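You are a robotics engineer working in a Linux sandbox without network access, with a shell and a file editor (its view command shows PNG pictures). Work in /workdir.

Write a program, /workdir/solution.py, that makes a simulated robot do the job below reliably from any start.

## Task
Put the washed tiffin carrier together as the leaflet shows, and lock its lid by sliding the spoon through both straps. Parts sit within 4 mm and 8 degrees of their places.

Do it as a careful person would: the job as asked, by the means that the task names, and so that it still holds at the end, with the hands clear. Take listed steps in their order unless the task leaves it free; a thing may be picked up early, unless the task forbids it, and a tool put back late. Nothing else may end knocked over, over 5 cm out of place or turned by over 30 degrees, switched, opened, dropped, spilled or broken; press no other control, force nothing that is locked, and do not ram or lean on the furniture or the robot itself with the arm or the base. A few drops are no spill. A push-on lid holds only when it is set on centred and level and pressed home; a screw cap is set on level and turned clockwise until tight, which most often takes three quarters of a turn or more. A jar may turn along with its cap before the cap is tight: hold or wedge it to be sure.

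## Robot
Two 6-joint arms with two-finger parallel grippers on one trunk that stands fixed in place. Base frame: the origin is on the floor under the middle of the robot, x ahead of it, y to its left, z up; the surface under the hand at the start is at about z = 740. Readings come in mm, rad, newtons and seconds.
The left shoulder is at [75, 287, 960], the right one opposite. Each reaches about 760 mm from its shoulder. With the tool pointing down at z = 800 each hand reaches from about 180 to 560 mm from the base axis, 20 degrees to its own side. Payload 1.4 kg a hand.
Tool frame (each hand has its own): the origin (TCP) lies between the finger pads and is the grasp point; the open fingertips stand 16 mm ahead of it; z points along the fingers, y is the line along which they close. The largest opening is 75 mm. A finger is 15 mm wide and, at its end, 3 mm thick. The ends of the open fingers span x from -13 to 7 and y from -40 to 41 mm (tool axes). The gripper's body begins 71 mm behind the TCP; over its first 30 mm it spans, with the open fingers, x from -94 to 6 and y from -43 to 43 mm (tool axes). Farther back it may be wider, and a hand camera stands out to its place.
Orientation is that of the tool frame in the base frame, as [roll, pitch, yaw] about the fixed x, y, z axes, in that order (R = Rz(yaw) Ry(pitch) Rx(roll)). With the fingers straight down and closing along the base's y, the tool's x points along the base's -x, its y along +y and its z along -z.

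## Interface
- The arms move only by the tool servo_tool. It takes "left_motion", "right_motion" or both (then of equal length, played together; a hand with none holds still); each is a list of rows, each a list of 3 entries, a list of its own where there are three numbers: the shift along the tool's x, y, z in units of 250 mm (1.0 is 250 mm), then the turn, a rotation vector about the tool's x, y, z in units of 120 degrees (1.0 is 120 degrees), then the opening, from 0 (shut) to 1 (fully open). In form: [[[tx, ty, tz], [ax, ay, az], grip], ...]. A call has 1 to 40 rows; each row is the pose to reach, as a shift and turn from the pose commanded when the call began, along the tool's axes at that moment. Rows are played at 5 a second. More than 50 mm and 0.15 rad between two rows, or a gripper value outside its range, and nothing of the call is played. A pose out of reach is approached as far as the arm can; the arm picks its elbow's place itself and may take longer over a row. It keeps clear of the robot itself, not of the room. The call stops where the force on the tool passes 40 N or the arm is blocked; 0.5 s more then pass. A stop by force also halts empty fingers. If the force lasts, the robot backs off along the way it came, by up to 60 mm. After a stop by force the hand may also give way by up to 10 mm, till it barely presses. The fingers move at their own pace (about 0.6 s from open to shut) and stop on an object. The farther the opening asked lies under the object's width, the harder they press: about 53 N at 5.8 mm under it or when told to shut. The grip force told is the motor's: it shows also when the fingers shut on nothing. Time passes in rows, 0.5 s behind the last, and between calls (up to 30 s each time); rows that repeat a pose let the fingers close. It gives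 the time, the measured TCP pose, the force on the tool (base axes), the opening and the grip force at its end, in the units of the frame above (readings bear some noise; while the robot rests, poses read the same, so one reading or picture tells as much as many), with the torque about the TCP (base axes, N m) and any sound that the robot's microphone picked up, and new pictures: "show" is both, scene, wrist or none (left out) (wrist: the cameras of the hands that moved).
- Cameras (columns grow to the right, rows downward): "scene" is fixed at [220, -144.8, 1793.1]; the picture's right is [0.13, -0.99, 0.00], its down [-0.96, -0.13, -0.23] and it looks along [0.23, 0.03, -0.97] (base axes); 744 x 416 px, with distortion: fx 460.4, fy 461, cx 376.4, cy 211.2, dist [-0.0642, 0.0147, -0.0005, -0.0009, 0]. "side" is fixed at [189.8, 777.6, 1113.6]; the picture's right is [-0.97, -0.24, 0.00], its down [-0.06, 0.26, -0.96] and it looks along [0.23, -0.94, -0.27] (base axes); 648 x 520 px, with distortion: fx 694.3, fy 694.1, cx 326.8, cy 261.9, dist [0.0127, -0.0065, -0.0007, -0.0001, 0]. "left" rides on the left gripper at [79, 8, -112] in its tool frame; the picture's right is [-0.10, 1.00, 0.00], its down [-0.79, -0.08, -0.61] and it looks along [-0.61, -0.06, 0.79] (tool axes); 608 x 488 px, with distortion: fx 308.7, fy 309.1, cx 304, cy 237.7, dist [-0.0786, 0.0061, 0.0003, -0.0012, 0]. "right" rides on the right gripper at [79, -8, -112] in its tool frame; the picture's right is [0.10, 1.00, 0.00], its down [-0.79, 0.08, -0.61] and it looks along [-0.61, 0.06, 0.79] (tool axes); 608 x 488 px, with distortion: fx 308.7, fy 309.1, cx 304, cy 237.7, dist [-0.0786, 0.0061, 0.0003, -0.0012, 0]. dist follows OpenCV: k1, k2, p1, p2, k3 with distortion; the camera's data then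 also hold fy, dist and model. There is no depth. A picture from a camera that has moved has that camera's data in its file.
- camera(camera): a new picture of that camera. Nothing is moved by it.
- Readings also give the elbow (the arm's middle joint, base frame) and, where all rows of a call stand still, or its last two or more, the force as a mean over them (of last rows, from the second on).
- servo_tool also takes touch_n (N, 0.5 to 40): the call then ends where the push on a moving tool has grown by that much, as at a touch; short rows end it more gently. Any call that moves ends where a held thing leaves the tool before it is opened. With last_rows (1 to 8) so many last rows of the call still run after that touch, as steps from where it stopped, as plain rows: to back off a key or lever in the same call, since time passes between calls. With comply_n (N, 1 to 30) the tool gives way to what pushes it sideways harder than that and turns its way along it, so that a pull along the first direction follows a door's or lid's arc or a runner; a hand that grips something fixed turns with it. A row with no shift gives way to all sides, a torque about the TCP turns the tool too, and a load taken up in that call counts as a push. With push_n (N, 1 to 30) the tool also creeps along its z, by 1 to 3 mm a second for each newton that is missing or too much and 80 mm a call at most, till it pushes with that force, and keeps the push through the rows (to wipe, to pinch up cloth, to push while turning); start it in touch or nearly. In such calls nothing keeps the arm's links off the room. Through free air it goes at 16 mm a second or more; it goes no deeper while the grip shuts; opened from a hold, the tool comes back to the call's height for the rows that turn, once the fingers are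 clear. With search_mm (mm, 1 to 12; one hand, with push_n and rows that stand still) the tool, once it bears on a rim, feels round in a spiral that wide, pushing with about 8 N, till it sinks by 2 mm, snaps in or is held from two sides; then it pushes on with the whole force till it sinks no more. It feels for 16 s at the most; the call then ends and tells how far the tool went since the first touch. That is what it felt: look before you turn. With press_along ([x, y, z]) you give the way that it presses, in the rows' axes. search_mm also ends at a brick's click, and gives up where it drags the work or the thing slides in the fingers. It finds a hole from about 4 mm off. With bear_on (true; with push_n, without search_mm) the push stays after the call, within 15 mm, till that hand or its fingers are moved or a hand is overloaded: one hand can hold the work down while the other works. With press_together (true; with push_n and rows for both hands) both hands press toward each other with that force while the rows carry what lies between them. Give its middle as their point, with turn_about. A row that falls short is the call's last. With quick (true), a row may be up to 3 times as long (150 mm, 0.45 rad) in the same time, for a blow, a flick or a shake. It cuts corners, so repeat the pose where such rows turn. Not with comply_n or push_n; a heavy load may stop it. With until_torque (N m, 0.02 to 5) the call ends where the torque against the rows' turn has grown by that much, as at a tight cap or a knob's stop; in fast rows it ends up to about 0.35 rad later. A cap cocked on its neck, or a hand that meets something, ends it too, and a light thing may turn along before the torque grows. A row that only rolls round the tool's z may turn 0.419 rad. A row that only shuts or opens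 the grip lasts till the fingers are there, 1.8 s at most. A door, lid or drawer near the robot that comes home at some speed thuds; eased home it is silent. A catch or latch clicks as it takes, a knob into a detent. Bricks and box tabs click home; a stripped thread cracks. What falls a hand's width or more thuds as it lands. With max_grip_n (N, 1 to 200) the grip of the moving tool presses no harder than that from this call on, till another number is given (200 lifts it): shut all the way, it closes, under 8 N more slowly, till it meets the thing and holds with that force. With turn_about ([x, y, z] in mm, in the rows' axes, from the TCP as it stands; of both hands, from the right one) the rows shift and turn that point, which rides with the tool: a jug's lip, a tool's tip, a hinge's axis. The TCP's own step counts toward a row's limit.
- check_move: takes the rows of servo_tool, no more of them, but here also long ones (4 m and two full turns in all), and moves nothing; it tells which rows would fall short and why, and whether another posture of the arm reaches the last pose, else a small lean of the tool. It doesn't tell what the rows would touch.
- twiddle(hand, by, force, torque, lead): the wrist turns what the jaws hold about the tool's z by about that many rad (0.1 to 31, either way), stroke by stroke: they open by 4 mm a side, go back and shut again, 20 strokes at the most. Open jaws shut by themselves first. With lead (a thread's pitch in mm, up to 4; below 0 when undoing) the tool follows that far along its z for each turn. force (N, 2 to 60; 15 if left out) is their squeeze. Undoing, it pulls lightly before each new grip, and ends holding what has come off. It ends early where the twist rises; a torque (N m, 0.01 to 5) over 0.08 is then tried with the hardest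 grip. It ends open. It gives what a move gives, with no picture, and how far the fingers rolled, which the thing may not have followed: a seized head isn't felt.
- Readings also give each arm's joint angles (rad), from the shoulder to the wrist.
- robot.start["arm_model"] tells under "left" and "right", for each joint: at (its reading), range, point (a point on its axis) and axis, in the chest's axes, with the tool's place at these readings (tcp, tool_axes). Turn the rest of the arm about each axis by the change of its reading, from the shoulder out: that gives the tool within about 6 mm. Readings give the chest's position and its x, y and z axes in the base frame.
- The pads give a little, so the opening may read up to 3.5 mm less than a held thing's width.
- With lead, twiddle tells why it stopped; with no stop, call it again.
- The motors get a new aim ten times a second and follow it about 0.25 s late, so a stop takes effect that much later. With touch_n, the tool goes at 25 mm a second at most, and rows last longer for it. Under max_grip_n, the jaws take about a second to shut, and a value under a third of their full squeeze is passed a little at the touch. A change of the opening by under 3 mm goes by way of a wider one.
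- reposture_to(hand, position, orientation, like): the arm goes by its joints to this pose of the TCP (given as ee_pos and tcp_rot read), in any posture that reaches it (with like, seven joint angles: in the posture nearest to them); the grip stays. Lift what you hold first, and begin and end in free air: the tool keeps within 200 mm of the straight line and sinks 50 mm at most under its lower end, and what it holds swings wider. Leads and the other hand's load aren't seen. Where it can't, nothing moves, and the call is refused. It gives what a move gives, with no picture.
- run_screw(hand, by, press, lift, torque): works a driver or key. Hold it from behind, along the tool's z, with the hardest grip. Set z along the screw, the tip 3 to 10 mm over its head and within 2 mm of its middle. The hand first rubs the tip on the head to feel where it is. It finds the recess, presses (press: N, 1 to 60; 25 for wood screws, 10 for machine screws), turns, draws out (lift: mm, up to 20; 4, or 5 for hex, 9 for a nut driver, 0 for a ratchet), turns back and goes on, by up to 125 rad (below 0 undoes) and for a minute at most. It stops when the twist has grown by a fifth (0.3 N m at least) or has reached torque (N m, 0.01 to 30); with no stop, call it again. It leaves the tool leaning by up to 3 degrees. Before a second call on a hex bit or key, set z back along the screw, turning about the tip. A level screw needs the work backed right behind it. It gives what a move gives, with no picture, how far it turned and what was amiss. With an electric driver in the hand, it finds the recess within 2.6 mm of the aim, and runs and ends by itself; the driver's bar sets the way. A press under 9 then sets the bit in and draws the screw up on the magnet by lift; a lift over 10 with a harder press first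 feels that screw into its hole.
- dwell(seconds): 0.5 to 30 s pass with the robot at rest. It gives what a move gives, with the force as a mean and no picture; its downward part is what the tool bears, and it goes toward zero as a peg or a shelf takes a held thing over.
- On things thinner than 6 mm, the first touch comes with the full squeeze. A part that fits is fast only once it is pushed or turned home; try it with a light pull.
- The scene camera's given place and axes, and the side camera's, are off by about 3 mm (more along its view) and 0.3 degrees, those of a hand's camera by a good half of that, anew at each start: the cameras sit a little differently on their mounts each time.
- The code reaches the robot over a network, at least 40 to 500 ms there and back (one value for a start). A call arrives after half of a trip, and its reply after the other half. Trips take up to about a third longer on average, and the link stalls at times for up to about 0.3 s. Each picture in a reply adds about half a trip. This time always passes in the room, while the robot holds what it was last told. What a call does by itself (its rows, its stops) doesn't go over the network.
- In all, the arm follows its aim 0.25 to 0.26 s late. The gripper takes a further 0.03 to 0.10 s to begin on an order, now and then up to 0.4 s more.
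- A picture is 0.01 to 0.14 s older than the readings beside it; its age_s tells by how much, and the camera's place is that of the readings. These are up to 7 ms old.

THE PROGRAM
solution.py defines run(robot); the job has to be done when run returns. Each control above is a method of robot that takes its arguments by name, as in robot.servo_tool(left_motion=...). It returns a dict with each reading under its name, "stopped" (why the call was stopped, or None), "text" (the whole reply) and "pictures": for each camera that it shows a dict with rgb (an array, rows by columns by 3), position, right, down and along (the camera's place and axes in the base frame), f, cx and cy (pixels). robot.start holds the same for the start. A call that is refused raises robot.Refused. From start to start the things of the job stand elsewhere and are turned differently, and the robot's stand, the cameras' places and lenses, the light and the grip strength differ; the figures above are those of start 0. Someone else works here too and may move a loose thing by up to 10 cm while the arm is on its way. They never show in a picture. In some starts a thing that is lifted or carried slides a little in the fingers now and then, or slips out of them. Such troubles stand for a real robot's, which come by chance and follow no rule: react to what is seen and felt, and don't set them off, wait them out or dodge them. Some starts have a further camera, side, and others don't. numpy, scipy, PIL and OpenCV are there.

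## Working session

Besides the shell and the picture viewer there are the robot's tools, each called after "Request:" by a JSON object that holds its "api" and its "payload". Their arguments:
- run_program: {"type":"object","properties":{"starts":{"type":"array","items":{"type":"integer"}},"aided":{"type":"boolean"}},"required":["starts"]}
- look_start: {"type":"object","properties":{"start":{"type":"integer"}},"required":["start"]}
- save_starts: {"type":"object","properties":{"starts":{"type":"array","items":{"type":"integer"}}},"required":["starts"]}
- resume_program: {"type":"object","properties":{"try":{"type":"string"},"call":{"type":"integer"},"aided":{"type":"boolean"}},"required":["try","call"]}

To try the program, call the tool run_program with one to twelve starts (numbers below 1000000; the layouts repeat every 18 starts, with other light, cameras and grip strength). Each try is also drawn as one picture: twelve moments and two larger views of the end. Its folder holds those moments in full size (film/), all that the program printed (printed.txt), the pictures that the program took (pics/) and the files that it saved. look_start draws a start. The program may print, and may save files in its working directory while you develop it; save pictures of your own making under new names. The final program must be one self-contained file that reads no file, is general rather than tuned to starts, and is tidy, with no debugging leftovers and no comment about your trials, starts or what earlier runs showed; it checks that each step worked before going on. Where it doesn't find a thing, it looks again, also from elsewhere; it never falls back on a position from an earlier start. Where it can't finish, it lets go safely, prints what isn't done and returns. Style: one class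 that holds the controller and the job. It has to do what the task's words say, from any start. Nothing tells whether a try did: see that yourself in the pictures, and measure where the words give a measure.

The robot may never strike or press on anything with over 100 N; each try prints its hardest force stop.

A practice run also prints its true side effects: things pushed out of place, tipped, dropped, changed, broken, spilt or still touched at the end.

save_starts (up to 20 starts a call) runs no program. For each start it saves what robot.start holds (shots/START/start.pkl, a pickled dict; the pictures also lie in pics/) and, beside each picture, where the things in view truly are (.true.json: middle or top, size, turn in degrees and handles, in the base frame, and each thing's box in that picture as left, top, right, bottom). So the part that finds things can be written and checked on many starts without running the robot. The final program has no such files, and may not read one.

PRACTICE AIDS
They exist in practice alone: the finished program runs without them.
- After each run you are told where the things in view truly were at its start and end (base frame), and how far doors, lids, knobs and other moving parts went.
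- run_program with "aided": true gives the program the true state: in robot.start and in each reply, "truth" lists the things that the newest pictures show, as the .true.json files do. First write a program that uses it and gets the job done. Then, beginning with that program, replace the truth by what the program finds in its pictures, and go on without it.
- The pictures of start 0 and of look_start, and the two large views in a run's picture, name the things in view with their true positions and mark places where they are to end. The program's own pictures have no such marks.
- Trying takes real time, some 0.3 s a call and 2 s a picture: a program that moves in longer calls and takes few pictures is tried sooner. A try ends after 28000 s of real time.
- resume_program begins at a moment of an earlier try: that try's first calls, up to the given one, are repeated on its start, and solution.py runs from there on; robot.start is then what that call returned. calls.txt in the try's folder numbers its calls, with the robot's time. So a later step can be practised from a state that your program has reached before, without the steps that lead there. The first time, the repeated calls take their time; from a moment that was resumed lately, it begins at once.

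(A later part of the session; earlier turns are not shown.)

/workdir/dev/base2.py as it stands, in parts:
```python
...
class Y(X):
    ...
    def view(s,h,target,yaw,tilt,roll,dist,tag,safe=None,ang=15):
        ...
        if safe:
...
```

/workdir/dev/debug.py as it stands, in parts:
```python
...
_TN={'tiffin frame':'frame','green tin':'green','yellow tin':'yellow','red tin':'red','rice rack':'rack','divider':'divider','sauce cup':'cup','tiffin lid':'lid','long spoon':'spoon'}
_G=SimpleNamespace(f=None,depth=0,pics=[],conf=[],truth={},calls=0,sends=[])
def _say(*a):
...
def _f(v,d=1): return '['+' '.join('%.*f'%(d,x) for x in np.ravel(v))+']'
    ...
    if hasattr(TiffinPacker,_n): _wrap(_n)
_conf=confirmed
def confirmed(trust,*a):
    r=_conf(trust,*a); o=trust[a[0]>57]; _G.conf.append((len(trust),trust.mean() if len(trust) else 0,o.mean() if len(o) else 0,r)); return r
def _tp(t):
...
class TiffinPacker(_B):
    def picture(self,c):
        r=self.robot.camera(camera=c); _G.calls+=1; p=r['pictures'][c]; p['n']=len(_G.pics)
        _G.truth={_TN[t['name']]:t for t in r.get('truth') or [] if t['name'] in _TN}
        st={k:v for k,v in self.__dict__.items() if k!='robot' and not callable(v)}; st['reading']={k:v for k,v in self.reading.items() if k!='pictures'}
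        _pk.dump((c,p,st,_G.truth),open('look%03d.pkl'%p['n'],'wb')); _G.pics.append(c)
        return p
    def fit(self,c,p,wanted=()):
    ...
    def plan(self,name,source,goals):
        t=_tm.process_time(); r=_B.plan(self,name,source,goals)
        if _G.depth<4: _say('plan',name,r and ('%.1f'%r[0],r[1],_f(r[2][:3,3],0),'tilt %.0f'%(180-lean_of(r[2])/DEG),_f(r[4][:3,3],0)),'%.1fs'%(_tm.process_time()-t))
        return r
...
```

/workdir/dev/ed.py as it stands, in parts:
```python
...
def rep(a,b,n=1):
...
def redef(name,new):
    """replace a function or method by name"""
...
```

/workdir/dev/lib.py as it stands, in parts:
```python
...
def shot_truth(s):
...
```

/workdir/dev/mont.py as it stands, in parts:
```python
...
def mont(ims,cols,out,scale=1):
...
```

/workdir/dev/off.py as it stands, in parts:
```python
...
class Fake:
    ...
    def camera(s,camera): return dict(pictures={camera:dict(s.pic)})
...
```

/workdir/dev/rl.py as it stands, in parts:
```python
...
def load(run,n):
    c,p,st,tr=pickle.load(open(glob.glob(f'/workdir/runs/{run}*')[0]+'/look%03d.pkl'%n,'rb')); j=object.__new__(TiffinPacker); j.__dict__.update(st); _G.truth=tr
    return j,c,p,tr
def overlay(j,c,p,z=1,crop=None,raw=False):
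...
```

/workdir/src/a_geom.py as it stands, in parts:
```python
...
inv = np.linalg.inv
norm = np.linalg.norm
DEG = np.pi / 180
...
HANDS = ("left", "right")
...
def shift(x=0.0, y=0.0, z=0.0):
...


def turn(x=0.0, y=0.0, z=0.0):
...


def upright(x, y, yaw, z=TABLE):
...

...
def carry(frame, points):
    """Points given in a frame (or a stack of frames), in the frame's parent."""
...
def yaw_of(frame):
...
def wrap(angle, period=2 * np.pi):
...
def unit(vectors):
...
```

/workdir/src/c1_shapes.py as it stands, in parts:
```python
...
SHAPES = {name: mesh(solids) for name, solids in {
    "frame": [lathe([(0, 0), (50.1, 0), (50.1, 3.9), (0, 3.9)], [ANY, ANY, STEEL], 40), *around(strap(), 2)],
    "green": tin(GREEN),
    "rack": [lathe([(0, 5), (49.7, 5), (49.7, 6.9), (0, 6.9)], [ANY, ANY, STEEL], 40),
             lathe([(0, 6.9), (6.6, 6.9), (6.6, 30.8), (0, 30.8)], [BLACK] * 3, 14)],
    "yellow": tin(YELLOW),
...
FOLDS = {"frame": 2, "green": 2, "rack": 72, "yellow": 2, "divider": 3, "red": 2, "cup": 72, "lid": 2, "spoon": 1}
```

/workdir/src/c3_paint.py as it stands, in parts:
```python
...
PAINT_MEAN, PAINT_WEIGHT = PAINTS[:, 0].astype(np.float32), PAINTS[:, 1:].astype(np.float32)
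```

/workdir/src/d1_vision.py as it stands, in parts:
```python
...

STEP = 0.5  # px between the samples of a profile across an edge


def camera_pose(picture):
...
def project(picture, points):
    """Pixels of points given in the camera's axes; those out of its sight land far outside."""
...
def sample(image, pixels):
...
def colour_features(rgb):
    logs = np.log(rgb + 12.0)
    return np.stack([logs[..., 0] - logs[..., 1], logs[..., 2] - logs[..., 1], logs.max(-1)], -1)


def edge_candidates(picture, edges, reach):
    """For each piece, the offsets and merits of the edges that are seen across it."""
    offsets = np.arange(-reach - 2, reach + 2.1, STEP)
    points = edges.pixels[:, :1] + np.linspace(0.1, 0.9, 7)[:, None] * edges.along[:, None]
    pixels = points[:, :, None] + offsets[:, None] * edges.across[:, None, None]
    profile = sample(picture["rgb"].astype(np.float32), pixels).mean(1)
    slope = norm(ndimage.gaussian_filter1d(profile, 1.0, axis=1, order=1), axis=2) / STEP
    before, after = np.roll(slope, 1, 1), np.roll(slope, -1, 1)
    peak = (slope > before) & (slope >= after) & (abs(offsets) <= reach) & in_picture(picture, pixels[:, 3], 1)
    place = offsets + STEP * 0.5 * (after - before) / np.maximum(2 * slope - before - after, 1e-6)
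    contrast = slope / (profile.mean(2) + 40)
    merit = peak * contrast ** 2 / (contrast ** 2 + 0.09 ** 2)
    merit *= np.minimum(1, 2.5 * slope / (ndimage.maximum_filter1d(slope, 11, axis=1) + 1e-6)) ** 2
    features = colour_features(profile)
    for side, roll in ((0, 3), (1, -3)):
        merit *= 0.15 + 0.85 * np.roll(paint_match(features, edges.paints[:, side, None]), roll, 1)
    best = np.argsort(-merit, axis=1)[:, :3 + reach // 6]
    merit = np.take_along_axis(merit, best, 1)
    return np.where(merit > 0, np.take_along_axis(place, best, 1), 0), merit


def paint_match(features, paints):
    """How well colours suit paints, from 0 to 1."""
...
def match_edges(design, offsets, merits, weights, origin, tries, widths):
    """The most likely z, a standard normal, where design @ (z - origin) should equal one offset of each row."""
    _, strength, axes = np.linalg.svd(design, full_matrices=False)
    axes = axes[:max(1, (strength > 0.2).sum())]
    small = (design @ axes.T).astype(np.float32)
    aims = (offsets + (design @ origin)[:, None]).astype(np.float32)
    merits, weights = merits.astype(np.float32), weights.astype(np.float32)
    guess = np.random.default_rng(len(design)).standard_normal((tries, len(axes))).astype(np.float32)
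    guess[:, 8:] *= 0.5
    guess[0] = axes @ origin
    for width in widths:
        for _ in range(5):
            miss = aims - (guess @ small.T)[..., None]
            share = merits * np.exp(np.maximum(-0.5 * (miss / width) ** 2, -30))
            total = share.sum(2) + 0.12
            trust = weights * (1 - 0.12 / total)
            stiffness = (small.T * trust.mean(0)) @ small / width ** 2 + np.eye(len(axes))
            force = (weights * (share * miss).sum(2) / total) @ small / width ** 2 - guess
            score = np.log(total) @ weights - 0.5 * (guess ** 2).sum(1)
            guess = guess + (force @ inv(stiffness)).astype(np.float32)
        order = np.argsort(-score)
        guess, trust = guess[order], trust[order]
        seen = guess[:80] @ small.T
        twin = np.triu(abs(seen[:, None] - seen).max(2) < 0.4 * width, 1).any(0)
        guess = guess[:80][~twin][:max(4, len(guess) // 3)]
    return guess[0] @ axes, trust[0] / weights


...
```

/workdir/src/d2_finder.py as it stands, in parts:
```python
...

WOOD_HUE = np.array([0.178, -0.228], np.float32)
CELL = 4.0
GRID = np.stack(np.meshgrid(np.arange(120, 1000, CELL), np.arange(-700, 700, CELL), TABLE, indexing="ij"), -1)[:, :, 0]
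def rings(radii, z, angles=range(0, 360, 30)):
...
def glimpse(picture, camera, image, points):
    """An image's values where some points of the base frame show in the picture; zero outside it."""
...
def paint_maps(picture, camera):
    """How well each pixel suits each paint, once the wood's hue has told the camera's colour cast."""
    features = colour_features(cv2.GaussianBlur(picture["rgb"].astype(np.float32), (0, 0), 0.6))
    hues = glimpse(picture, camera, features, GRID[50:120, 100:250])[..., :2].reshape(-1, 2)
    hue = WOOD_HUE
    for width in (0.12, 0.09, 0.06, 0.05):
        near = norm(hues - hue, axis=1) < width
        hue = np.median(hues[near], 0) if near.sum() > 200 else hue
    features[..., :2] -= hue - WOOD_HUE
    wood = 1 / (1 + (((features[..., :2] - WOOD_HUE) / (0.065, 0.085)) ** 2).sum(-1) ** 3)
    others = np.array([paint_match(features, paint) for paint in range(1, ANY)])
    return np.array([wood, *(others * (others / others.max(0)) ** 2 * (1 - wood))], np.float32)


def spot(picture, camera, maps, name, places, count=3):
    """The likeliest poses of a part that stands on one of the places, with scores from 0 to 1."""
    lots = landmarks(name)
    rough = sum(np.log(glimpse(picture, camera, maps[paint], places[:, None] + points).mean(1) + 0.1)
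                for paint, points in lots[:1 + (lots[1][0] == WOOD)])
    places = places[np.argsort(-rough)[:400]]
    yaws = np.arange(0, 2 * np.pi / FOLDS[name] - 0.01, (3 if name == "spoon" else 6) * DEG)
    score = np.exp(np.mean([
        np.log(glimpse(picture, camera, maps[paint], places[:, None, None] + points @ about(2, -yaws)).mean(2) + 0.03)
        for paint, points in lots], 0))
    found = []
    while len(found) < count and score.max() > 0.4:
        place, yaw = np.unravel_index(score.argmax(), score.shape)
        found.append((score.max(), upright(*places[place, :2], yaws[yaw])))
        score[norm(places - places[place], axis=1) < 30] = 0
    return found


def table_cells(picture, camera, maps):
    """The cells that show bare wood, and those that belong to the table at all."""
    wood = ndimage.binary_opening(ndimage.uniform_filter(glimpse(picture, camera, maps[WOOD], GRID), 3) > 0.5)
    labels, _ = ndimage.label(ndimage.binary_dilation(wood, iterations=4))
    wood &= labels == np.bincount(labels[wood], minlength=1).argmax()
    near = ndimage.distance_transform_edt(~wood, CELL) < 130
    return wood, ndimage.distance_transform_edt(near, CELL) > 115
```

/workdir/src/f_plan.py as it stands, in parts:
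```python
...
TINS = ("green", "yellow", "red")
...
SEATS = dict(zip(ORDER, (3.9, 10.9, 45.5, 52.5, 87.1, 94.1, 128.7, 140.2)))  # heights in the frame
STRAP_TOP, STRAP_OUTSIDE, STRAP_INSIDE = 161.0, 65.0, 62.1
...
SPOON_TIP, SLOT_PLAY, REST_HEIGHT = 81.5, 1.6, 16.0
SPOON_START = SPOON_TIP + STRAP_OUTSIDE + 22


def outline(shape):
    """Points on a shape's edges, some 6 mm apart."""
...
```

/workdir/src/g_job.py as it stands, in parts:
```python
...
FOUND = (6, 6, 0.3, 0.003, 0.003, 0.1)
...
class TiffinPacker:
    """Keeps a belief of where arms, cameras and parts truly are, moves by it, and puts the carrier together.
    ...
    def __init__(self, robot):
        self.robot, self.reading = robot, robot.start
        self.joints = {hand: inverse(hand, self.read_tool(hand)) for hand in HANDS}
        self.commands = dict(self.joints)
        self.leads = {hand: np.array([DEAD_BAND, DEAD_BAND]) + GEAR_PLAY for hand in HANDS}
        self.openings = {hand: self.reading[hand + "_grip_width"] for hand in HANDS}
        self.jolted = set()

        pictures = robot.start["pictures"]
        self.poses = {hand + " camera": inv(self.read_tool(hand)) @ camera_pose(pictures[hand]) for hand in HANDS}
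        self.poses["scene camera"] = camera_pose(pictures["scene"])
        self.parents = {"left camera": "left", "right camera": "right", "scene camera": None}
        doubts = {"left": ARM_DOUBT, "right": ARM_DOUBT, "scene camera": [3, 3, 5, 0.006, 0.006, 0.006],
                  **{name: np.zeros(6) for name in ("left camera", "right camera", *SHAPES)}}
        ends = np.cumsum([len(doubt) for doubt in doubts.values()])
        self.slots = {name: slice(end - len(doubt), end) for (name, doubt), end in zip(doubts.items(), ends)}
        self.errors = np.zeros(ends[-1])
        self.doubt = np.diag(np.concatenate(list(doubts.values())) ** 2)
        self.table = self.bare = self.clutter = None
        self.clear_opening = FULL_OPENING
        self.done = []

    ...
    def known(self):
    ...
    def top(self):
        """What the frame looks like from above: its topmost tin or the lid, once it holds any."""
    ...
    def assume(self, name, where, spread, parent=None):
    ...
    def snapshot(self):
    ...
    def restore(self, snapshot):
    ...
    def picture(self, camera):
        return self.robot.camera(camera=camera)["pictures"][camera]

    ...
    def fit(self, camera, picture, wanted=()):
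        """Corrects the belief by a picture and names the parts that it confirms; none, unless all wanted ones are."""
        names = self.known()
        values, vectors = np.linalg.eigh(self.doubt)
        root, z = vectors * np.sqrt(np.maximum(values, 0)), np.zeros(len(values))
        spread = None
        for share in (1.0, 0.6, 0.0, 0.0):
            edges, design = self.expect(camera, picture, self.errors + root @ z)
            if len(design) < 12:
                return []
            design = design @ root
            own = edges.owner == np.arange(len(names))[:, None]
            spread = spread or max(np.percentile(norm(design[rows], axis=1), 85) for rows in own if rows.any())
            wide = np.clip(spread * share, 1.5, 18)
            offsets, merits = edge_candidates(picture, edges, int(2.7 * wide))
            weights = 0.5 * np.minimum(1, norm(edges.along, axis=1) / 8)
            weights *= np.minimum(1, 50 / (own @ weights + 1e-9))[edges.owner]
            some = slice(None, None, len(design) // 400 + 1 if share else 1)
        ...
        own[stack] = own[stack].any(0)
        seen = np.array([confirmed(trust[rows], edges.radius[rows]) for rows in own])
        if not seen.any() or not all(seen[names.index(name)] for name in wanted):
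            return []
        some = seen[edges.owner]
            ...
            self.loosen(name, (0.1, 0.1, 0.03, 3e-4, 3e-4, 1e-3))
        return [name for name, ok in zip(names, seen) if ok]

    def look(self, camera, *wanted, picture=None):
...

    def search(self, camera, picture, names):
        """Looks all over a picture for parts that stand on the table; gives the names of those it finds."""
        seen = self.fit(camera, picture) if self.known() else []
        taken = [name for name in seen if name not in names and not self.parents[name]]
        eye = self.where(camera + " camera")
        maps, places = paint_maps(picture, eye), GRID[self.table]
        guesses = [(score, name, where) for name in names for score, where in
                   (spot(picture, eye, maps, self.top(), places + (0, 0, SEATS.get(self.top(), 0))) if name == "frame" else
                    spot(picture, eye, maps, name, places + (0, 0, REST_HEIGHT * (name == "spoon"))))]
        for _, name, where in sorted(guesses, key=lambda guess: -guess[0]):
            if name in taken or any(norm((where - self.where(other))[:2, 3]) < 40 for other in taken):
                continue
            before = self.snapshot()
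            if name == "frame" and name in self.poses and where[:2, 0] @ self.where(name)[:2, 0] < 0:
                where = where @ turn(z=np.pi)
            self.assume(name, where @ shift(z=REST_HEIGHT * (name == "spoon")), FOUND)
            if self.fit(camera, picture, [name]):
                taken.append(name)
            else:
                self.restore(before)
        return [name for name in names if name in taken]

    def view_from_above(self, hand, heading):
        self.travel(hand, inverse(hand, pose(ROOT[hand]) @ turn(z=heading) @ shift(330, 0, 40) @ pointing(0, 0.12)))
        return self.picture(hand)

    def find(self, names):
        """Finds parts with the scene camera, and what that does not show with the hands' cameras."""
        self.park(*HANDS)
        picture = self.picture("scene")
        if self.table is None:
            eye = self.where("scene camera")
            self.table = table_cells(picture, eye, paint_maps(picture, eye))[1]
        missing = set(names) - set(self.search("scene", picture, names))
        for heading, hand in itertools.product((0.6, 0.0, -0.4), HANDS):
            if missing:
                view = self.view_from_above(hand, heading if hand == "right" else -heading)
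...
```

```bash
cd /workdir && cat > /tmp/v.py <<'EOF'
exec(open('/workdir/dev/lib.py').read())
for s in (5,23,41,8,26,44):
    T=shot_truth(s); print(s,' '.join('%s(%d,%d,%d)'%(n[:3],*t[:2,3],yaw_of(t)/DEG) for n,t in sorted(T.items())))
EOF
python3 /tmp/v.py
cat > /tmp/e.py <<'EOF'
exec(open('/workdir/dev/ed.py').read())
rep('''    _, strength, axes = np.linalg.svd(design, full_matrices=False)
    axes = axes[:max(1, (strength > 0.2).sum())]
''','''    strength, axes = np.linalg.eigh(design.T @ design)
    axes = axes.T[::-1][:max(1, (strength > 0.04).sum())]
''')
redef('confirmed','''
def support(trust, radius):
    """The share of a part's edges that were met; those that stick out, and so tell its yaw, have to be met too."""
    outer = trust[radius > 57]
    return min(trust.mean(), outer.mean() + 0.11 if len(outer) >= 8 else 1) if len(trust) >= 10 else 0
''')
rep('''        seen = np.array([confirmed(trust[rows], edges.radius[rows]) for rows in own])
''','''        supports = np.array([support(trust[rows], edges.radius[rows]) for rows in own])
        seen = supports > SEEN
''')
rep('''        return [name for name, ok in zip(names, seen) if ok]
''','''        return {name: share for name, share in zip(names, supports) if share > SEEN}
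''')
rep('''            if len(design) < 12:
                return []''','''            if len(design) < 12:
                return {}''')
rep('''for name in wanted):
            return []''','''for name in wanted):
            return {}''')
rep('"""Corrects the belief by a picture and names the parts that it confirms; none, unless all wanted ones are."""','"""Corrects the belief by a picture and gives the support of each part seen; none, unless all wanted ones are."""')
rep('''STEP = 0.5  # px between the samples of a profile across an edge
''','''STEP = 0.5  # px between the samples of a profile across an edge
SEEN, LIKELY, SURE = 0.46, 0.56, 0.7  # support for a part: enough where it is expected, enough anywhere, beyond doubt
''')
rep('''    return np.stack([logs[..., 0] - logs[..., 1], logs[..., 2] - logs[..., 1], logs.max(-1)], -1)''',
'''    return np.stack([logs[..., 0] - logs[..., 1], logs[..., 2] - logs[..., 1], np.minimum(logs.max(-1), 5.4)], -1)''')
rep('''    features[..., :2] -= hue - WOOD_HUE
''','''    glare = np.clip((picture["rgb"].min(2, keepdims=True) - 235.0) / 15, 0, 1)
    features[..., :2] -= (hue - WOOD_HUE) * (1 - glare)
''')
redef('search','''
    def search(self, camera, picture, names):
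        """Looks all over a picture for parts that stand on the table; gives the names of those it finds."""
        seen = self.fit(camera, picture) if self.known() else {}
        taken = [name for name in seen if name not in names and not self.parents[name]]
        eye = self.where(camera + " camera")
        maps = paint_maps(picture, eye)
        for name in sorted(names, key=list(CORES).index):
            places = GRID[self.table]
            for other in taken:
                places = places[norm(places[:, :2] - self.where(other)[:2, 3], axis=1) > CORES[name] + CORES[other]]
            looks_like = self.top() if name == "frame" else name
            guesses = [(score, shift(z=-SEATS.get(looks_like, 0) * (name == "frame")) @ where)
                       for level in ((REST_HEIGHT, 2) if name == "spoon" else [SEATS.get(looks_like, 0) * (name == "frame")])
                       for score, where in spot(picture, eye, maps, looks_like, places + (0, 0, level))]
            if self.try_out(camera, picture, name, [where for _, where in guesses], FOUND):
                taken.append(name)
        return [name for name in names if name in taken]

    def try_out(self, camera, picture, name, guesses, spread, parent=None):
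        """Keeps the guess at a part's pose that the picture bears out best, and tells whether there is one."""
        before = self.snapshot()
        best = (LIKELY, before)
        for where in guesses:
            if name == "frame" and name in self.poses and where[:2, 0] @ self.where(name)[:2, 0] < 0:
                where = where @ turn(z=np.pi)
            self.assume(name, where, spread, parent)
            share = self.fit(camera, picture, [name]).get(name, 0)
            if share > best[0]:
                best = (share, self.snapshot())
            self.restore(before)
            if share > SURE:
                break
        self.restore(best[1])
        return best[0] > LIKELY
''')
rep("def spot(picture, camera, maps, name, places, count=3):","def spot(picture, camera, maps, name, places, count=5):")
rep("upright(*places[place, :2], yaws[yaw])))","upright(*places[place, :2], yaws[yaw], places[place, 2])))")
rep("score.max() > 0.4:","score.max() > 0.3:")
rep('''SPOON_START = SPOON_TIP + STRAP_OUTSIDE + 22
''','''SPOON_START = SPOON_TIP + STRAP_OUTSIDE + 22
# The radius within which no other part stands; the parts that are easiest to tell come first.
CORES = {"spoon": 0, "divider": 10, "cup": 18, "lid": 45, "green": 45, "yellow": 45, "red": 45, "rack": 40, "frame": 40}
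''')
rep('''_conf=confirmed
def confirmed(trust,*a):
    r=_conf(trust,*a); o=trust[a[0]>57]; _G.conf.append((len(trust),trust.mean() if len(trust) else 0,o.mean() if len(o) else 0,r)); return r''',
'''_conf=support
def support(trust,*a):
    r=_conf(trust,*a); o=trust[a[0]>57]; _G.conf.append((len(trust),trust.mean() if len(trust) else 0,o.mean() if len(o) else 0,r>SEEN)); return r''')
rep("if _G.depth<4: _say('plan'","if source is None or np.allclose(source,self.where(name)): _say('plan'")
EOF
python3 /tmp/e.py
cat > dev/ft.py <<'EOF'
# finder test on saved starts
exec(open('/workdir/dev/rl.py').read())
import json,multiprocessing as mp
def one(s):
    st=pickle.load(open(f'/workdir/shots/{s}/start.pkl','rb'))
    j=TiffinPacker(SimpleNamespace(start=st)); p=st['pictures']['scene']; eye=j.where('scene camera')
    j.table=table_cells(p,eye,paint_maps(p,eye))[1]
    al={_TN[t['name']]:t for f in glob.glob(f'/workdir/shots/{s}/pics/*.true.json') for t in json.load(open(f))['things'] if t['name'] in _TN}
    vis=[_TN[t['name']] for t in json.load(open(f'/workdir/shots/{s}/pics/000_scene.true.json'))['things'] if t['name'] in _TN]
    f=j.search('scene',p,list(SHAPES)); sup=j.fit('scene',p); o=[]
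    for n in f:
        if n in al:
            D=inv(_tp(al[n]))@j.where(n); e=norm(D[:2,3]); y=wrap(yaw_of(D),2*np.pi/FOLDS[n])/DEG
            if e>22 or abs(y)>6: o.append('WRONG %s %.0f %.0f sup%.2f'%(n,e,y,sup.get(n,0)))
    return '%d miss:%s %s'%(s,','.join(n[:3] for n in vis if n not in f),' '.join(o))
with mp.Pool(2) as P: print('; '.join(P.map(one,eval(sys.argv[1]))))
EOF
time python3 dev/ft.py "range(58)"
```

```text
5 cup(540,32,100) div(297,-68,8) fra(446,0,-90) gre(290,-231,-58) lid(476,-168,-2) rac(322,88,-98) red(286,284,114) spo(226,16,-94) yel(495,237,-107)
23 cup(540,32,100) div(297,-68,8) fra(446,0,-90) gre(290,-231,-58) lid(476,-168,-2) rac(322,88,-98) red(286,284,114) spo(226,16,-94) yel(495,237,-107)
41 cup(540,32,100) div(297,-68,8) fra(446,0,-90) gre(290,-231,-58) lid(476,-168,-2) rac(322,88,-98) red(286,284,114) spo(226,16,-94) yel(495,237,-107)
8 cup(539,-304,130) div(407,-231,-36) fra(567,-133,-84) gre(359,-391,-154) lid(737,-349,-8) rac(421,-101,-91) red(391,138,113) spo(312,-111,-92) yel(559,84,76)
26 cup(539,-304,130) div(407,-231,-36) fra(567,-133,-84) gre(359,-391,-154) lid(737,-349,-8) rac(421,-101,-91) red(391,138,113) spo(312,-111,-92) yel(559,84,76)
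44 cup(539,-304,130) div(407,-231,-36) fra(567,-133,-84) gre(359,-391,-154) lid(737,-349,-8) rac(421,-101,-91) red(391,138,113) spo(312,-111,-92) yel(559,84,76)multiprocessing.pool.RemoteTraceback: 
"""
Traceback (most recent call last):
  File "/workdir/dev/ft.py", line 10, in one
    f=j.search('scene',p,list(SHAPES)); sup=j.fit('scene',p); o=[]
                                            ~~~~~^^^^^^^^^^^
  File "<string>", line 1511, in fit
  File "<string>", line 855, in fit
  File "<string>", line 840, in expect
ValueError: not enough values to unpack (expected 2, got 0)
"""

The above exception was the direct cause of the following exception:

Traceback (most recent call last):
  File "/workdir/dev/ft.py", line 16, in <module>
    with mp.Pool(2) as P: print('; '.join(P.map(one,eval(sys.argv[1]))))
                                          ~~~~~^^^^^^^^^^^^^^^^^^^^^^^
ValueError: not enough values to unpack (expected 2, got 0)

real	2m15.786s
user	4m16.852s
sys	0m7.933s
```

```bash
cd /workdir && sed -i "s/sup=j.fit('scene',p); o/sup=j.fit('scene',p) if f else {}; o/" dev/ft.py && time python3 dev/ft.py "range(58)" 2>&1 | tail -5
```

```text
0 miss:red,spo WRONG divider 604 -29 sup0.59; 1 miss:red,div,cup WRONG green 509 -21 sup0.65 WRONG yellow 505 22 sup0.56; 2 miss:red ; 3 miss: ; 4 miss:red WRONG green 555 0 sup0.72 WRONG yellow 170 88 sup0.65; 5 miss:spo ; 6 miss:red WRONG green 522 80 sup0.68 WRONG yellow 179 -17 sup0.67; 7 miss:red WRONG green 547 -22 sup0.67; 8 miss:red WRONG green 511 51 sup0.74 WRONG yellow 171 36 sup0.67; 9 miss:fra,yel WRONG green 550 -29 sup0.70 WRONG rack 208 -1 sup0.79; 10 miss: WRONG red 2 -13 sup0.67; 11 miss:fra,yel,div,cup,lid WRONG green 441 -62 sup0.67 WRONG red 353 -60 sup0.55; 12 miss:fra WRONG divider 667 -33 sup0.65 WRONG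 red 303 -36 sup0.57 WRONG spoon 20 -180 sup0.86; 13 miss:red WRONG green 533 -85 sup0.71; 14 miss:red WRONG green 493 58 sup0.74; 15 miss:red WRONG green 458 9 sup0.71 WRONG yellow 207 -60 sup0.66 WRONG spoon 78 178 sup0.60; 16 miss: WRONG spoon 11 179 sup0.84; 17 miss:yel,red,lid WRONG green 538 -56 sup0.58; 18 miss:gre,yel,red,div,cup WRONG lid 521 -45 sup0.65; 19 miss:red ; 20 miss:yel,red ; 21 miss: ; 22 miss:fra,red,spo WRONG green 547 -0 sup0.84 WRONG rack 150 -2 sup0.84 WRONG yellow 170 -90 sup0.79 WRONG divider 564 -58 sup0.66; 23 miss:gre,yel,red,div,lid ; 24 miss:fra,yel,red,rac,div,cup,spo WRONG green 532 81 sup0.68 WRONG lid 317 -88 sup0.60; 25 miss:red WRONG green 577 -59 sup0.73 WRONG yellow 165 39 sup0.60; 26 miss: WRONG spoon 37 180 sup0.56; 27 miss:red WRONG yellow 8 -11 sup0.67; 28 miss:fra,yel,red,div,lid WRONG green 591 19 sup0.70; 29 miss: ; 30 miss: ; 31 miss:red ; 32 miss:red ; 33 miss: WRONG spoon 55 179 sup0.57; 34 miss:fra WRONG rack 166 1 sup0.61 WRONG divider 631 19 sup0.60 WRONG red 194 62 sup0.57; 35 miss:gre,yel,red,lid ; 36 miss:fra,yel,rac,cup WRONG green 542 -30 sup0.73 WRONG divider 18 -19 sup0.58 WRONG lid 333 -78 sup0.60; 37 miss:fra ; 38 miss:red WRONG yellow 183 -56 sup0.62; 39 miss:red WRONG green 470 -90 sup0.71 WRONG yellow 160 -87 sup0.59; 40 miss:fra WRONG green 551 -0 sup0.76 WRONG rack 149 -2 sup0.84 WRONG yellow 170 88 sup0.73 WRONG red 220 -7 sup0.58 WRONG spoon 37 0 sup0.71; 41 miss:fra,yel,red WRONG green 507 -49 sup0.76 WRONG divider 37 -45 sup0.67; 42 miss:fra,red WRONG green 520 81 sup0.66 WRONG yellow 178 -17 sup0.58; 43 miss:fra WRONG rack 132 0 sup0.84; 44 miss:fra WRONG rack 144 1 sup0.88 WRONG red 260 -23 sup0.58; 45 miss:fra,red WRONG green 550 -29 sup0.75 WRONG yellow 175 -38 sup0.73; 46 miss:yel,red WRONG green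 596 19 sup0.65 WRONG spoon 26 -0 sup0.53; 47 miss:gre,red WRONG yellow 177 61 sup0.62 WRONG divider 563 -25 sup0.62; 48 miss: WRONG green 538 -57 sup0.74 WRONG yellow 171 18 sup0.72 WRONG red 455 -67 sup0.58; 49 miss: ; 50 miss:yel,red WRONG green 493 57 sup0.72 WRONG lid 492 -47 sup0.69; 51 miss:fra,gre,yel,red,rac,div,cup,lid,spo ; 52 miss:red WRONG green 528 -12 sup0.67 WRONG yellow 193 38 sup0.63; 53 miss:yel,red,lid WRONG green 539 -55 sup0.69 WRONG divider 679 -38 sup0.62; 54 miss:yel,cup WRONG frame 338 -75 sup0.63 WRONG green 539 -30 sup0.69 WRONG rack 155 1 sup0.67 WRONG red 344 51 sup0.55 WRONG lid 195 -12 sup0.73; 55 miss:fra,red ; 56 miss:red WRONG divider 474 -43 sup0.62 WRONG spoon 32 179 sup0.55; 57 miss:yel,red WRONG green 479 90 sup0.68
real	2m53.640s
user	5m3.114s
sys	0m10.139s
```

```bash
cd /workdir && python3 dev/mont.py v/a.png 2 1 shots/{51,24,22,23}/pics/000_scene.png
```

```text
(no output)
```

View /workdir/v/a.png

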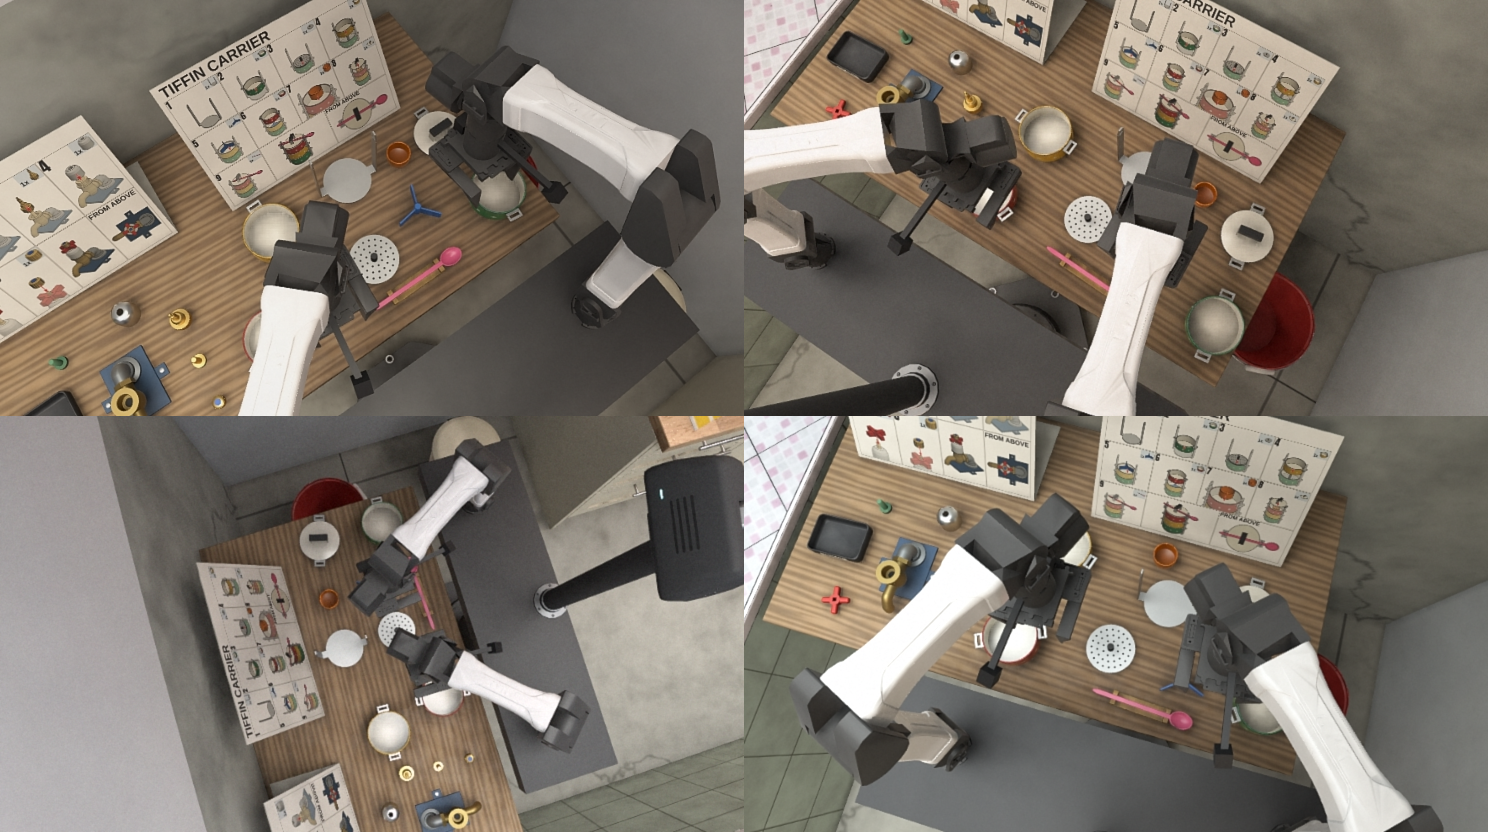

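```bash
cd /workdir && cat dev/colours.py; cat > /tmp/v.py <<'EOF'
exec(open('/workdir/dev/lib.py').read())
def wood_colour(picture,camera):
    colours=glimpse(picture,camera,cv2.blur(picture['rgb'].astype(np.float32),(3,3)),GRID[50:120,100:280]).reshape(-1,3)
    colours=colours[colours.min(1)>25]
    logs=np.log(colours); hues=logs[:,[0,2]]-logs[:,1:2]
    warm=hues@(1,-1); hue=np.percentile(warm,78)*np.array([.44,-.56])
    for w in (0.14,0.12,0.1,0.1):
        near=norm(hues-hue,axis=1)<w; hue=np.median(hues[near],0)
    return np.median(colours[near],0),near.mean(),len(near)
for c in ('scene','left','right'):
  o=[]
  for s in range(58):
    st=pickle.load(open(f'shots/{s}/start.pkl','rb')); p=st['pictures'][c]
    w,m,n=wood_colour(p,camera_pose(p)); o.append([np.log(w[0]/w[1]),np.log(w[2]/w[1]),w[1],m,n])
  o=np.array(o); print(c); print(np.percentile(o,[0,5,25,50,75,95,100],axis=0).T)
EOF
python3 /tmp/v.py
```

```text
exec(open('/workdir/dev/lib.py').read()); exec(open('/workdir/dev/shapes.py').read())
D=json.load(open('dev/D.json')) if os.path.exists('dev/D.json') else D0
S=shapes(D); F={k:[] for k in range(12)}
jobs=[]
for s in range(18):
    st=pickle.load(open(f'shots/{s}/start.pkl','rb'))
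    for c in sys.argv[1:]: jobs.append((st['pictures'][c],c,shot_truth(s)))
if 'left' in sys.argv:
    st,log,ml=pickle.load(open('runs/004_start0/log.pkl','rb'))
    for t,c,r,l in log[:17]+log[20:23]: jobs.append((r['pictures'][c],c,{**shot_truth(0),**truth_poses(r['truth'])}))
q=[]
for pic,c,P in jobs:
    C,e,tr,bodies,scr=fitcam(pic,c,S,P); q.append(tr.mean())
    ac=unit(e.pixels[:,1]-e.pixels[:,0])[:,::-1]*(-1,1)
    for k in range(len(P)):
        m=e.owner==k
        if m.sum()<10 or tr[m].mean()<.4: continue
        m&=tr>.3
        for side,sg in((0,-1.5),(1,1.5)):
            f=colour_features(sample(pic['rgb'].astype(np.float32),e.pixels[m].mean(1)+sg*ac[m]))
            for p in range(12): F[p].append(f[e.paints[m,side]==p])
print(np.round(q,2))
out='# Each paint\'s colour as (log red/green, log blue/green, log brightness): its mean, and the rows that whiten it.\nPAINTS = np.array([\n'
for p,n in enumerate('WOOD GREEN YELLOW RED CREAM STEEL STRAP BLACK BLUE ORANGE PINK ANY'.split()):
    f=np.concatenate(F[p]); 
    if p in(0,11): m=np.zeros(3); W=np.zeros((3,3))
    else:
        w=np.ones(len(f))
        for it in range(10):
            m=np.average(f,0,w); Cv=np.cov(f.T,aweights=w)*1.2+np.diag([.04,.05,.1])**2
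            d2=np.einsum('ni,ij,nj->n',f-m,inv(Cv),f-m); w=1/(1+(d2/8)**2)
        W=np.linalg.cholesky(inv(Cv)); print(n,len(f),m,np.sqrt(np.diag(Cv)))
    out+='    ['+', '.join('(%s)'%', '.join('%g'%(round(float(v),2 if i==0 else 1)+0) for v in r) for i,r in enumerate([m,*W]))+'],  # %s\n'%n.lower()
out+='])\nPAINT_MEAN, PAINT_WEIGHT = PAINTS[:, 0].astype(np.float32), PAINTS[:, 1:].astype(np.float32)\n\n\n'
open('src/c3_paint.py','w').write(out)
scene
[[    0.11     0.17     0.18     0.2      0.21     0.24     0.27]
 [   -0.33    -0.3     -0.27    -0.25    -0.22    -0.2     -0.15]
 [   81.95    88.      98.79   106.26   110.39   128.14   143.14]
 [    0.32     0.38     0.51     0.59     0.69     0.74     0.76]
 [10086.   11291.1  12181.5  12503.5  12564.75 12596.   12600.  ]]
left
[[    0.14     0.16     0.17     0.2      0.22     0.26     0.27]
 [   -0.35    -0.33    -0.29    -0.26    -0.24    -0.2     -0.18]
 [   89.68    95.42   105.1    114.58   125.42   145.14   156.11]
 [    0.43     0.52     0.54     0.57     0.6      0.64     0.66]
 [ 8166.   10494.5  12228.   12456.   12505.75 12596.6  12600.  ]]
right
[[    0.03     0.12     0.19     0.2      0.21     0.24     0.27]
 [   -0.36    -0.32    -0.28    -0.26    -0.24    -0.19    -0.12]
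 [   98.01   102.65   116.66   124.14   134.97   151.62   158.54]
 [    0.48     0.48     0.54     0.57     0.63     0.67     0.71]
 [ 5989.    6368.25  9479.5  10404.5  11637.   12401.8  12427.  ]]
```

```bash
cd /workdir && cat > /tmp/e.py <<'EOF'
exec(open('/workdir/dev/ed.py').read())
rep("WOOD_HUE = np.array([0.178, -0.228], np.float32)\n","WOOD_COLOUR = np.array([140, 115, 89], np.float32)\n")
redef('paint_maps','''
def colour_gains(picture):
    """The gains that take a camera's colour cast away, as told by the wood, the warmest large thing in view."""
    colours = glimpse(picture, camera_pose(picture), cv2.blur(picture["rgb"], (3, 3)), GRID[50:120, 100:280]).reshape(-1, 3)
    gains = np.log(WOOD_COLOUR / np.r_[colours[colours.min(1) > 25], [WOOD_COLOUR]])
    casts = gains - gains.mean(1, keepdims=True)
    cast = np.percentile(casts[:, 2] - casts[:, 0], 78) * np.array([-0.5, 0, 0.5])
    for _ in range(5):
        near = np.argsort(norm(casts - cast, axis=1))[:len(casts) // 3 + 1]
        cast = np.median(casts[near], 0)
    return np.exp(np.clip(cast, -0.15, 0.15) + 0.6 * np.median(gains[near].mean(1))).astype(np.float32)


def balanced(picture, gains):
    return {**picture, "rgb": np.minimum(picture["rgb"] * gains, 255 * gains.min())}


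def paint_maps(picture):
    """How well each pixel suits each paint."""
    features = colour_features(cv2.GaussianBlur(picture["rgb"], (0, 0), 0.6))
    wood = 1 / (1 + (((features - colour_features(WOOD_COLOUR))[..., :2] / (0.065, 0.085)) ** 2).sum(-1) ** 3)
    others = np.array([paint_match(features, paint) for paint in range(1, ANY)])
    return np.array([wood, *(others * (others / others.max(0)) ** 2 * (1 - wood))], np.float32)
''')
rep("paint_maps(picture, eye)","paint_maps(picture)",0)
rep('sample(picture["rgb"].astype(np.float32), pixels)','sample(picture["rgb"], pixels)')
rep('''        return self.robot.camera(camera=camera)["pictures"][camera]''','''        return balanced(self.robot.camera(camera=camera)["pictures"][camera], self.gains[camera])''')
rep('''        pictures = robot.start["pictures"]
''','''        pictures = robot.start["pictures"]
        self.gains = {camera: colour_gains(pictures[camera]) for camera in ("scene", *HANDS)}
''')
rep("p=r['pictures'][c]; p['n']","p=r['pictures'][c]; p['n']".replace("p['n']","p['n']"))
rep("_G.pics.append(c)\n        return p","_G.pics.append(c)\n        return balanced(p,self.gains[c])")
EOF
python3 /tmp/e.py; sed -i "s/    return j,c,p,tr/    return j,c,balanced(p,j.gains[c] if hasattr(j,'gains') else colour_gains(p)),tr/" dev/rl.py
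cat > /tmp/v.py <<'EOF'
exec(open('/workdir/dev/rl.py').read())
import json,multiprocessing as mp
def one(s):
    st=pickle.load(open(f'/workdir/shots/{s}/start.pkl','rb')); o=[]
    al={_TN[t['name']]:t for f in glob.glob(f'/workdir/shots/{s}/pics/*.true.json') for t in json.load(open(f))['things'] if t['name'] in _TN}
    for c in ('scene','left','right'):
        j=TiffinPacker(SimpleNamespace(start=st)); p=balanced(st['pictures'][c],j.gains[c])
        for n,t in al.items(): j.assume(n,_tp(t),(1,1,.3,.003,.003,.01))
        sup=j.fit(c,p); eye=j.where(c+' camera')
        for n in TINS:
            if sup.get(n,0)>.68:
                pts=carry(j.where(n),rings([53.85],45.7,range(0,360,6)))
                col=glimpse(p,eye,p['rgb'],pts); col=col[col.min(1)>0]
                o.append((s,c,n,np.median(colour_features(col),0),sup[n]))
        o.append((s,c,None,sup,eye))
    return o
with mp.Pool(2) as P: R=sum(P.map(one,range(58)),[])
pickle.dump(R,open('/workdir/dev/truefits.pkl','wb'))
for cs in (('scene',),HANDS):
    for n in TINS:
        F=np.array([r[3] for r in R if r[1] in cs and r[2]==n]); print(cs,n,len(F)); print(np.percentile(F[:,:2],[0,5,50,95,100],axis=0).T)
    for n in SHAPES:
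        print(n,np.percentile([r[3][n] for r in R if r[1] in cs and r[2] is None and n in r[3]],[10,25,50,90]),end='; ')
    print()
EOF
python3 /tmp/v.py
```

```text
('scene',) green 46
[[-0.13 -0.12 -0.07 -0.    0.01]
 [-0.22 -0.19 -0.16 -0.02 -0.01]]
('scene',) yellow 47
[[ 0.08  0.1   0.12  0.13  0.14]
 [-0.35 -0.32 -0.27 -0.21 -0.2 ]]
('scene',) red 45
[[ 0.02  0.04  0.24  0.33  0.36]
 [-0.12 -0.1  -0.06 -0.03 -0.03]]
frame [0.77 0.81 0.83 0.86]; green [0.69 0.75 0.8  0.83]; rack [0.84 0.88 0.88 0.89]; yellow [0.66 0.74 0.79 0.83]; divider [0.79 0.81 0.84 0.87]; red [0.69 0.75 0.78 0.83]; cup [0.79 0.81 0.84 0.86]; lid [0.73 0.88 0.88 0.89]; spoon [0.82 0.87 0.88 0.88]; 
('left', 'right') green 97
[[nan nan nan nan nan]
 [nan nan nan nan nan]]
('left', 'right') yellow 106
[[nan nan nan nan nan]
 [nan nan nan nan nan]]
('left', 'right') red 102
[[nan nan nan nan nan]
 [nan nan nan nan nan]]
frame [0.79 0.82 0.84 0.86]; green [0.7  0.73 0.76 0.8 ]; rack [0.85 0.86 0.87 0.88]; yellow [0.75 0.78 0.81 0.84]; divider [0.8  0.82 0.84 0.86]; red [0.71 0.75 0.77 0.8 ]; cup [0.76 0.79 0.81 0.84]; lid [0.79 0.82 0.85 0.89]; spoon [0.85 0.86 0.87 0.88]; 
numpy/_core/fromnumeric.py:3860: RuntimeWarning: Mean of empty slice.
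  return _methods._mean(a, axis=axis, dtype=dtype,
numpy/_core/_methods.py:136: RuntimeWarning: invalid value encountered in divide
  ret = um.true_divide(
numpy/_core/fromnumeric.py:3860: RuntimeWarning: Mean of empty slice.
  return _methods._mean(a, axis=axis, dtype=dtype,
numpy/_core/_methods.py:136: RuntimeWarning: invalid value encountered in divide
  ret = um.true_divide(
```

```bash
cd /workdir && cat > /tmp/e.py <<'EOF'
exec(open('/workdir/dev/ed.py').read())
redef('support','''
def support(trust, radius, stands_free):
    """The share of a part's edges that were met; its ears, straps, knob or bowl have to be met as well."""
    bands = [(radius > 57, 0.11), (radius > 85, 0.2), ((radius < 30) & stands_free, 0.2)]
    shares = [trust[band].mean() + grace for band, grace in bands if band.sum() >= 6]
    return min([trust.mean(), *shares]) if len(trust) >= 10 else 0
''')
rep("[support(trust[rows], edges.radius[rows]) for rows in own])","[support(trust[rows], edges.radius[rows], name != \"frame\" and not self.parents[name])\n                             for name, rows in zip(names, own)])")
rep('''def table_cells(''','''def tin_at(picture, camera, where):
    """Which tin stands at a pose, by the hue of its rim."""
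    rim = colour_features(glimpse(picture, camera, picture["rgb"], carry(where, rings([53.9], 45.7, range(0, 360, 6)))))
    return TINS[np.argmax(unit(PAINT_MEAN[[GREEN, YELLOW, RED], :2]) @ rim.mean(0)[:2])]


def table_cells(''')
rep('''            if share > best[0]:
''','''            if name in TINS and tin_at(picture, self.where(camera + " camera"), self.where(name)) != name:
                share = 0
            if share > best[0]:
''')
rep("0.46, 0.56, 0.7 ","0.46, 0.6, 0.74 ")
EOF
python3 /tmp/e.py; sed -i "s/p=st\['pictures'\]\['scene'\];/p=balanced(st['pictures']['scene'],j.gains['scene']);/; s/paint_maps(p,eye)/paint_maps(p)/; s/for n in vis if n not in f/for n in vis if n not in f and TF[s].get(n,0)>.72/" dev/ft.py; sed -i "s/^def one(s):/TF={r[0]:r[3] for r in pickle.load(open('\/workdir\/dev\/truefits.pkl','rb')) if r[1]=='scene' and r[2] is None}\ndef one(s):/; s/'; '.join(P.map(one,eval(sys.argv\[1\])))/'; '.join(x for x in P.map(one,eval(sys.argv[1])) if not x.endswith(': '))/" dev/ft.py; time python3 dev/ft.py "range(58)" 2>&1 | tail -5
```

```text
0 miss:red WRONG divider 604 -29 sup0.59; 1 miss:red WRONG divider 431 21 sup0.65; 2 miss:red ; 6 miss:gre ; 7 miss:gre ; 8 miss:gre ; 9 miss:fra,gre,red WRONG rack 208 -1 sup0.79; 10 miss: WRONG red 2 -13 sup0.66; 11 miss:cup,lid ; 12 miss: WRONG divider 666 -33 sup0.64 WRONG spoon 19 -180 sup0.86; 14 miss:gre ; 15 miss:gre,spo ; 16 miss:spo ; 17 miss:red ; 18 miss:yel ; 19 miss:red ; 20 miss:red ; 22 miss:fra,gre,spo WRONG rack 149 -2 sup0.84 WRONG divider 580 56 sup0.61; 23 miss:red,div ; 24 miss:gre,red,rac WRONG lid 318 -88 sup0.61; 26 miss: WRONG spoon 43 179 sup0.68; 27 miss: WRONG yellow 8 -11 sup0.66; 28 miss:fra,gre,lid ; 33 miss:spo ; 34 miss:red WRONG divider 635 29 sup0.63; 35 miss:gre ; 36 miss:fra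,div ; 37 miss:fra ; 38 miss:yel ; 39 miss:gre ; 40 miss:gre WRONG spoon 38 1 sup0.71; 41 miss: WRONG divider 37 -45 sup0.69; 42 miss:gre,cup ; 45 miss:gre WRONG frame 1 16 sup0.60; 46 miss:gre,red WRONG spoon 79 -173 sup0.60; 47 miss:red WRONG yellow 177 61 sup0.62 WRONG divider 635 -9 sup0.64; 50 miss:lid ; 51 miss:fra,gre,rac,div,cup,lid,spo ; 54 miss:fra,gre,cup WRONG rack 156 1 sup0.68 WRONG lid 195 -12 sup0.69; 55 miss:red ; 56 miss:red,spo WRONG divider 474 -43 sup0.61
real	2m25.699s
user	4m22.053s
sys	0m8.843s
```

```bash
cd /workdir && cat > dev/fd.py <<'EOF'
exec(open('/workdir/dev/rl.py').read())
import json
ims=[]
for a in sys.argv[1:]:
    s,n=a.split(':')
    st=pickle.load(open(f'/workdir/shots/{s}/start.pkl','rb'))
    j=TiffinPacker(SimpleNamespace(start=st)); p=balanced(st['pictures']['scene'],j.gains['scene']); eye=j.where('scene camera'); maps=paint_maps(p)
    j.table=table_cells(p,eye,maps)[1]
    al={_TN[t['name']]:t for f in glob.glob(f'/workdir/shots/{s}/pics/*.true.json') for t in json.load(open(f))['things'] if t['name'] in _TN}
    T=_tp(al[n]); print(a,'gains',j.gains['scene'],'table',j.table.sum(),j.table.ravel()[norm(GRID[...,:2]-T[:2,3],axis=2).argmin()],end=' ')
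    for sc,w in spot(p,eye,maps,n,GRID[j.table]+(0,0,16*(n=='spoon'))):
        b=j.snapshot(); j.assume(n,w,FOUND); sup=j.fit('scene',p,[n]).get(n,0)
        if norm((w-T)[:2,3])<25: print('[%.2f d%.0f sup%.2f %s %s]'%(sc,norm((w-T)[:2,3]),sup,tin_at(p,j.where('scene camera'),j.where(n)),_f(_G.conf[-1],2)),end='')
        else: print('[%.2f]'%sc,end='')
        j.restore(b)
    print()
    x,y=project(p,carry(inv(eye),T[:3,3])).astype(int); x=max(x,50);y=max(y,50)
    lab=(maps.transpose(1,2,0)@np.array([(60,40,20),(0,255,0),(255,255,0),(255,0,0),(200,200,120),(100,100,200),(0,130,130),(90,0,90),(0,0,255),(255,128,0),(255,100,200)])).clip(0,255)
    ims.append(cv2.resize(np.vstack([p['rgb'][y-50:y+50,x-50:x+50],lab[y-50:y+50,x-50:x+50]])[:,:,::-1].astype(np.uint8),None,fx=2.2,fy=2.2))
mont(ims,len(ims),'/workdir/v/a.png')
EOF
python3 dev/fd.py 6:green 7:green 9:frame 22:frame 51:rack 24:rack 42:cup
```

```text
6:green gains [0.96 0.97 0.98] table 32818 False [0.65][0.63][0.61][0.58][0.53]
7:green gains [1.08 1.03 0.98] table 30047 True [0.65][0.62][0.61][0.60][0.59]
9:frame gains [1.1  1.08 1.02] table 29424 True [0.89 d11 sup0.81 yellow [162.00 0.81 0.79 1.00]][0.85][0.72][0.71][0.70]
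22:frame gains [1.07 1.08 1.06] table 23929 True [1.00 d6 sup0.85 yellow [73.00 0.85 0.80 1.00]][0.80][0.77][0.74][0.73]
51:rack gains [1.   1.03 1.07] table 12207 False [0.74][0.68][0.65][0.62][0.62]
24:rack gains [1.   1.05 1.1 ] table 27739 True [0.93 d7 sup0.89 yellow [48.00 0.89 0.00 1.00]][0.71][0.68][0.60][0.58]
42:cup gains [1.14 1.14 1.1 ] table 24132 True [0.65 d9 sup0.61 yellow [52.00 0.61 0.00 1.00]][0.57][0.46][0.44][0.42]
```

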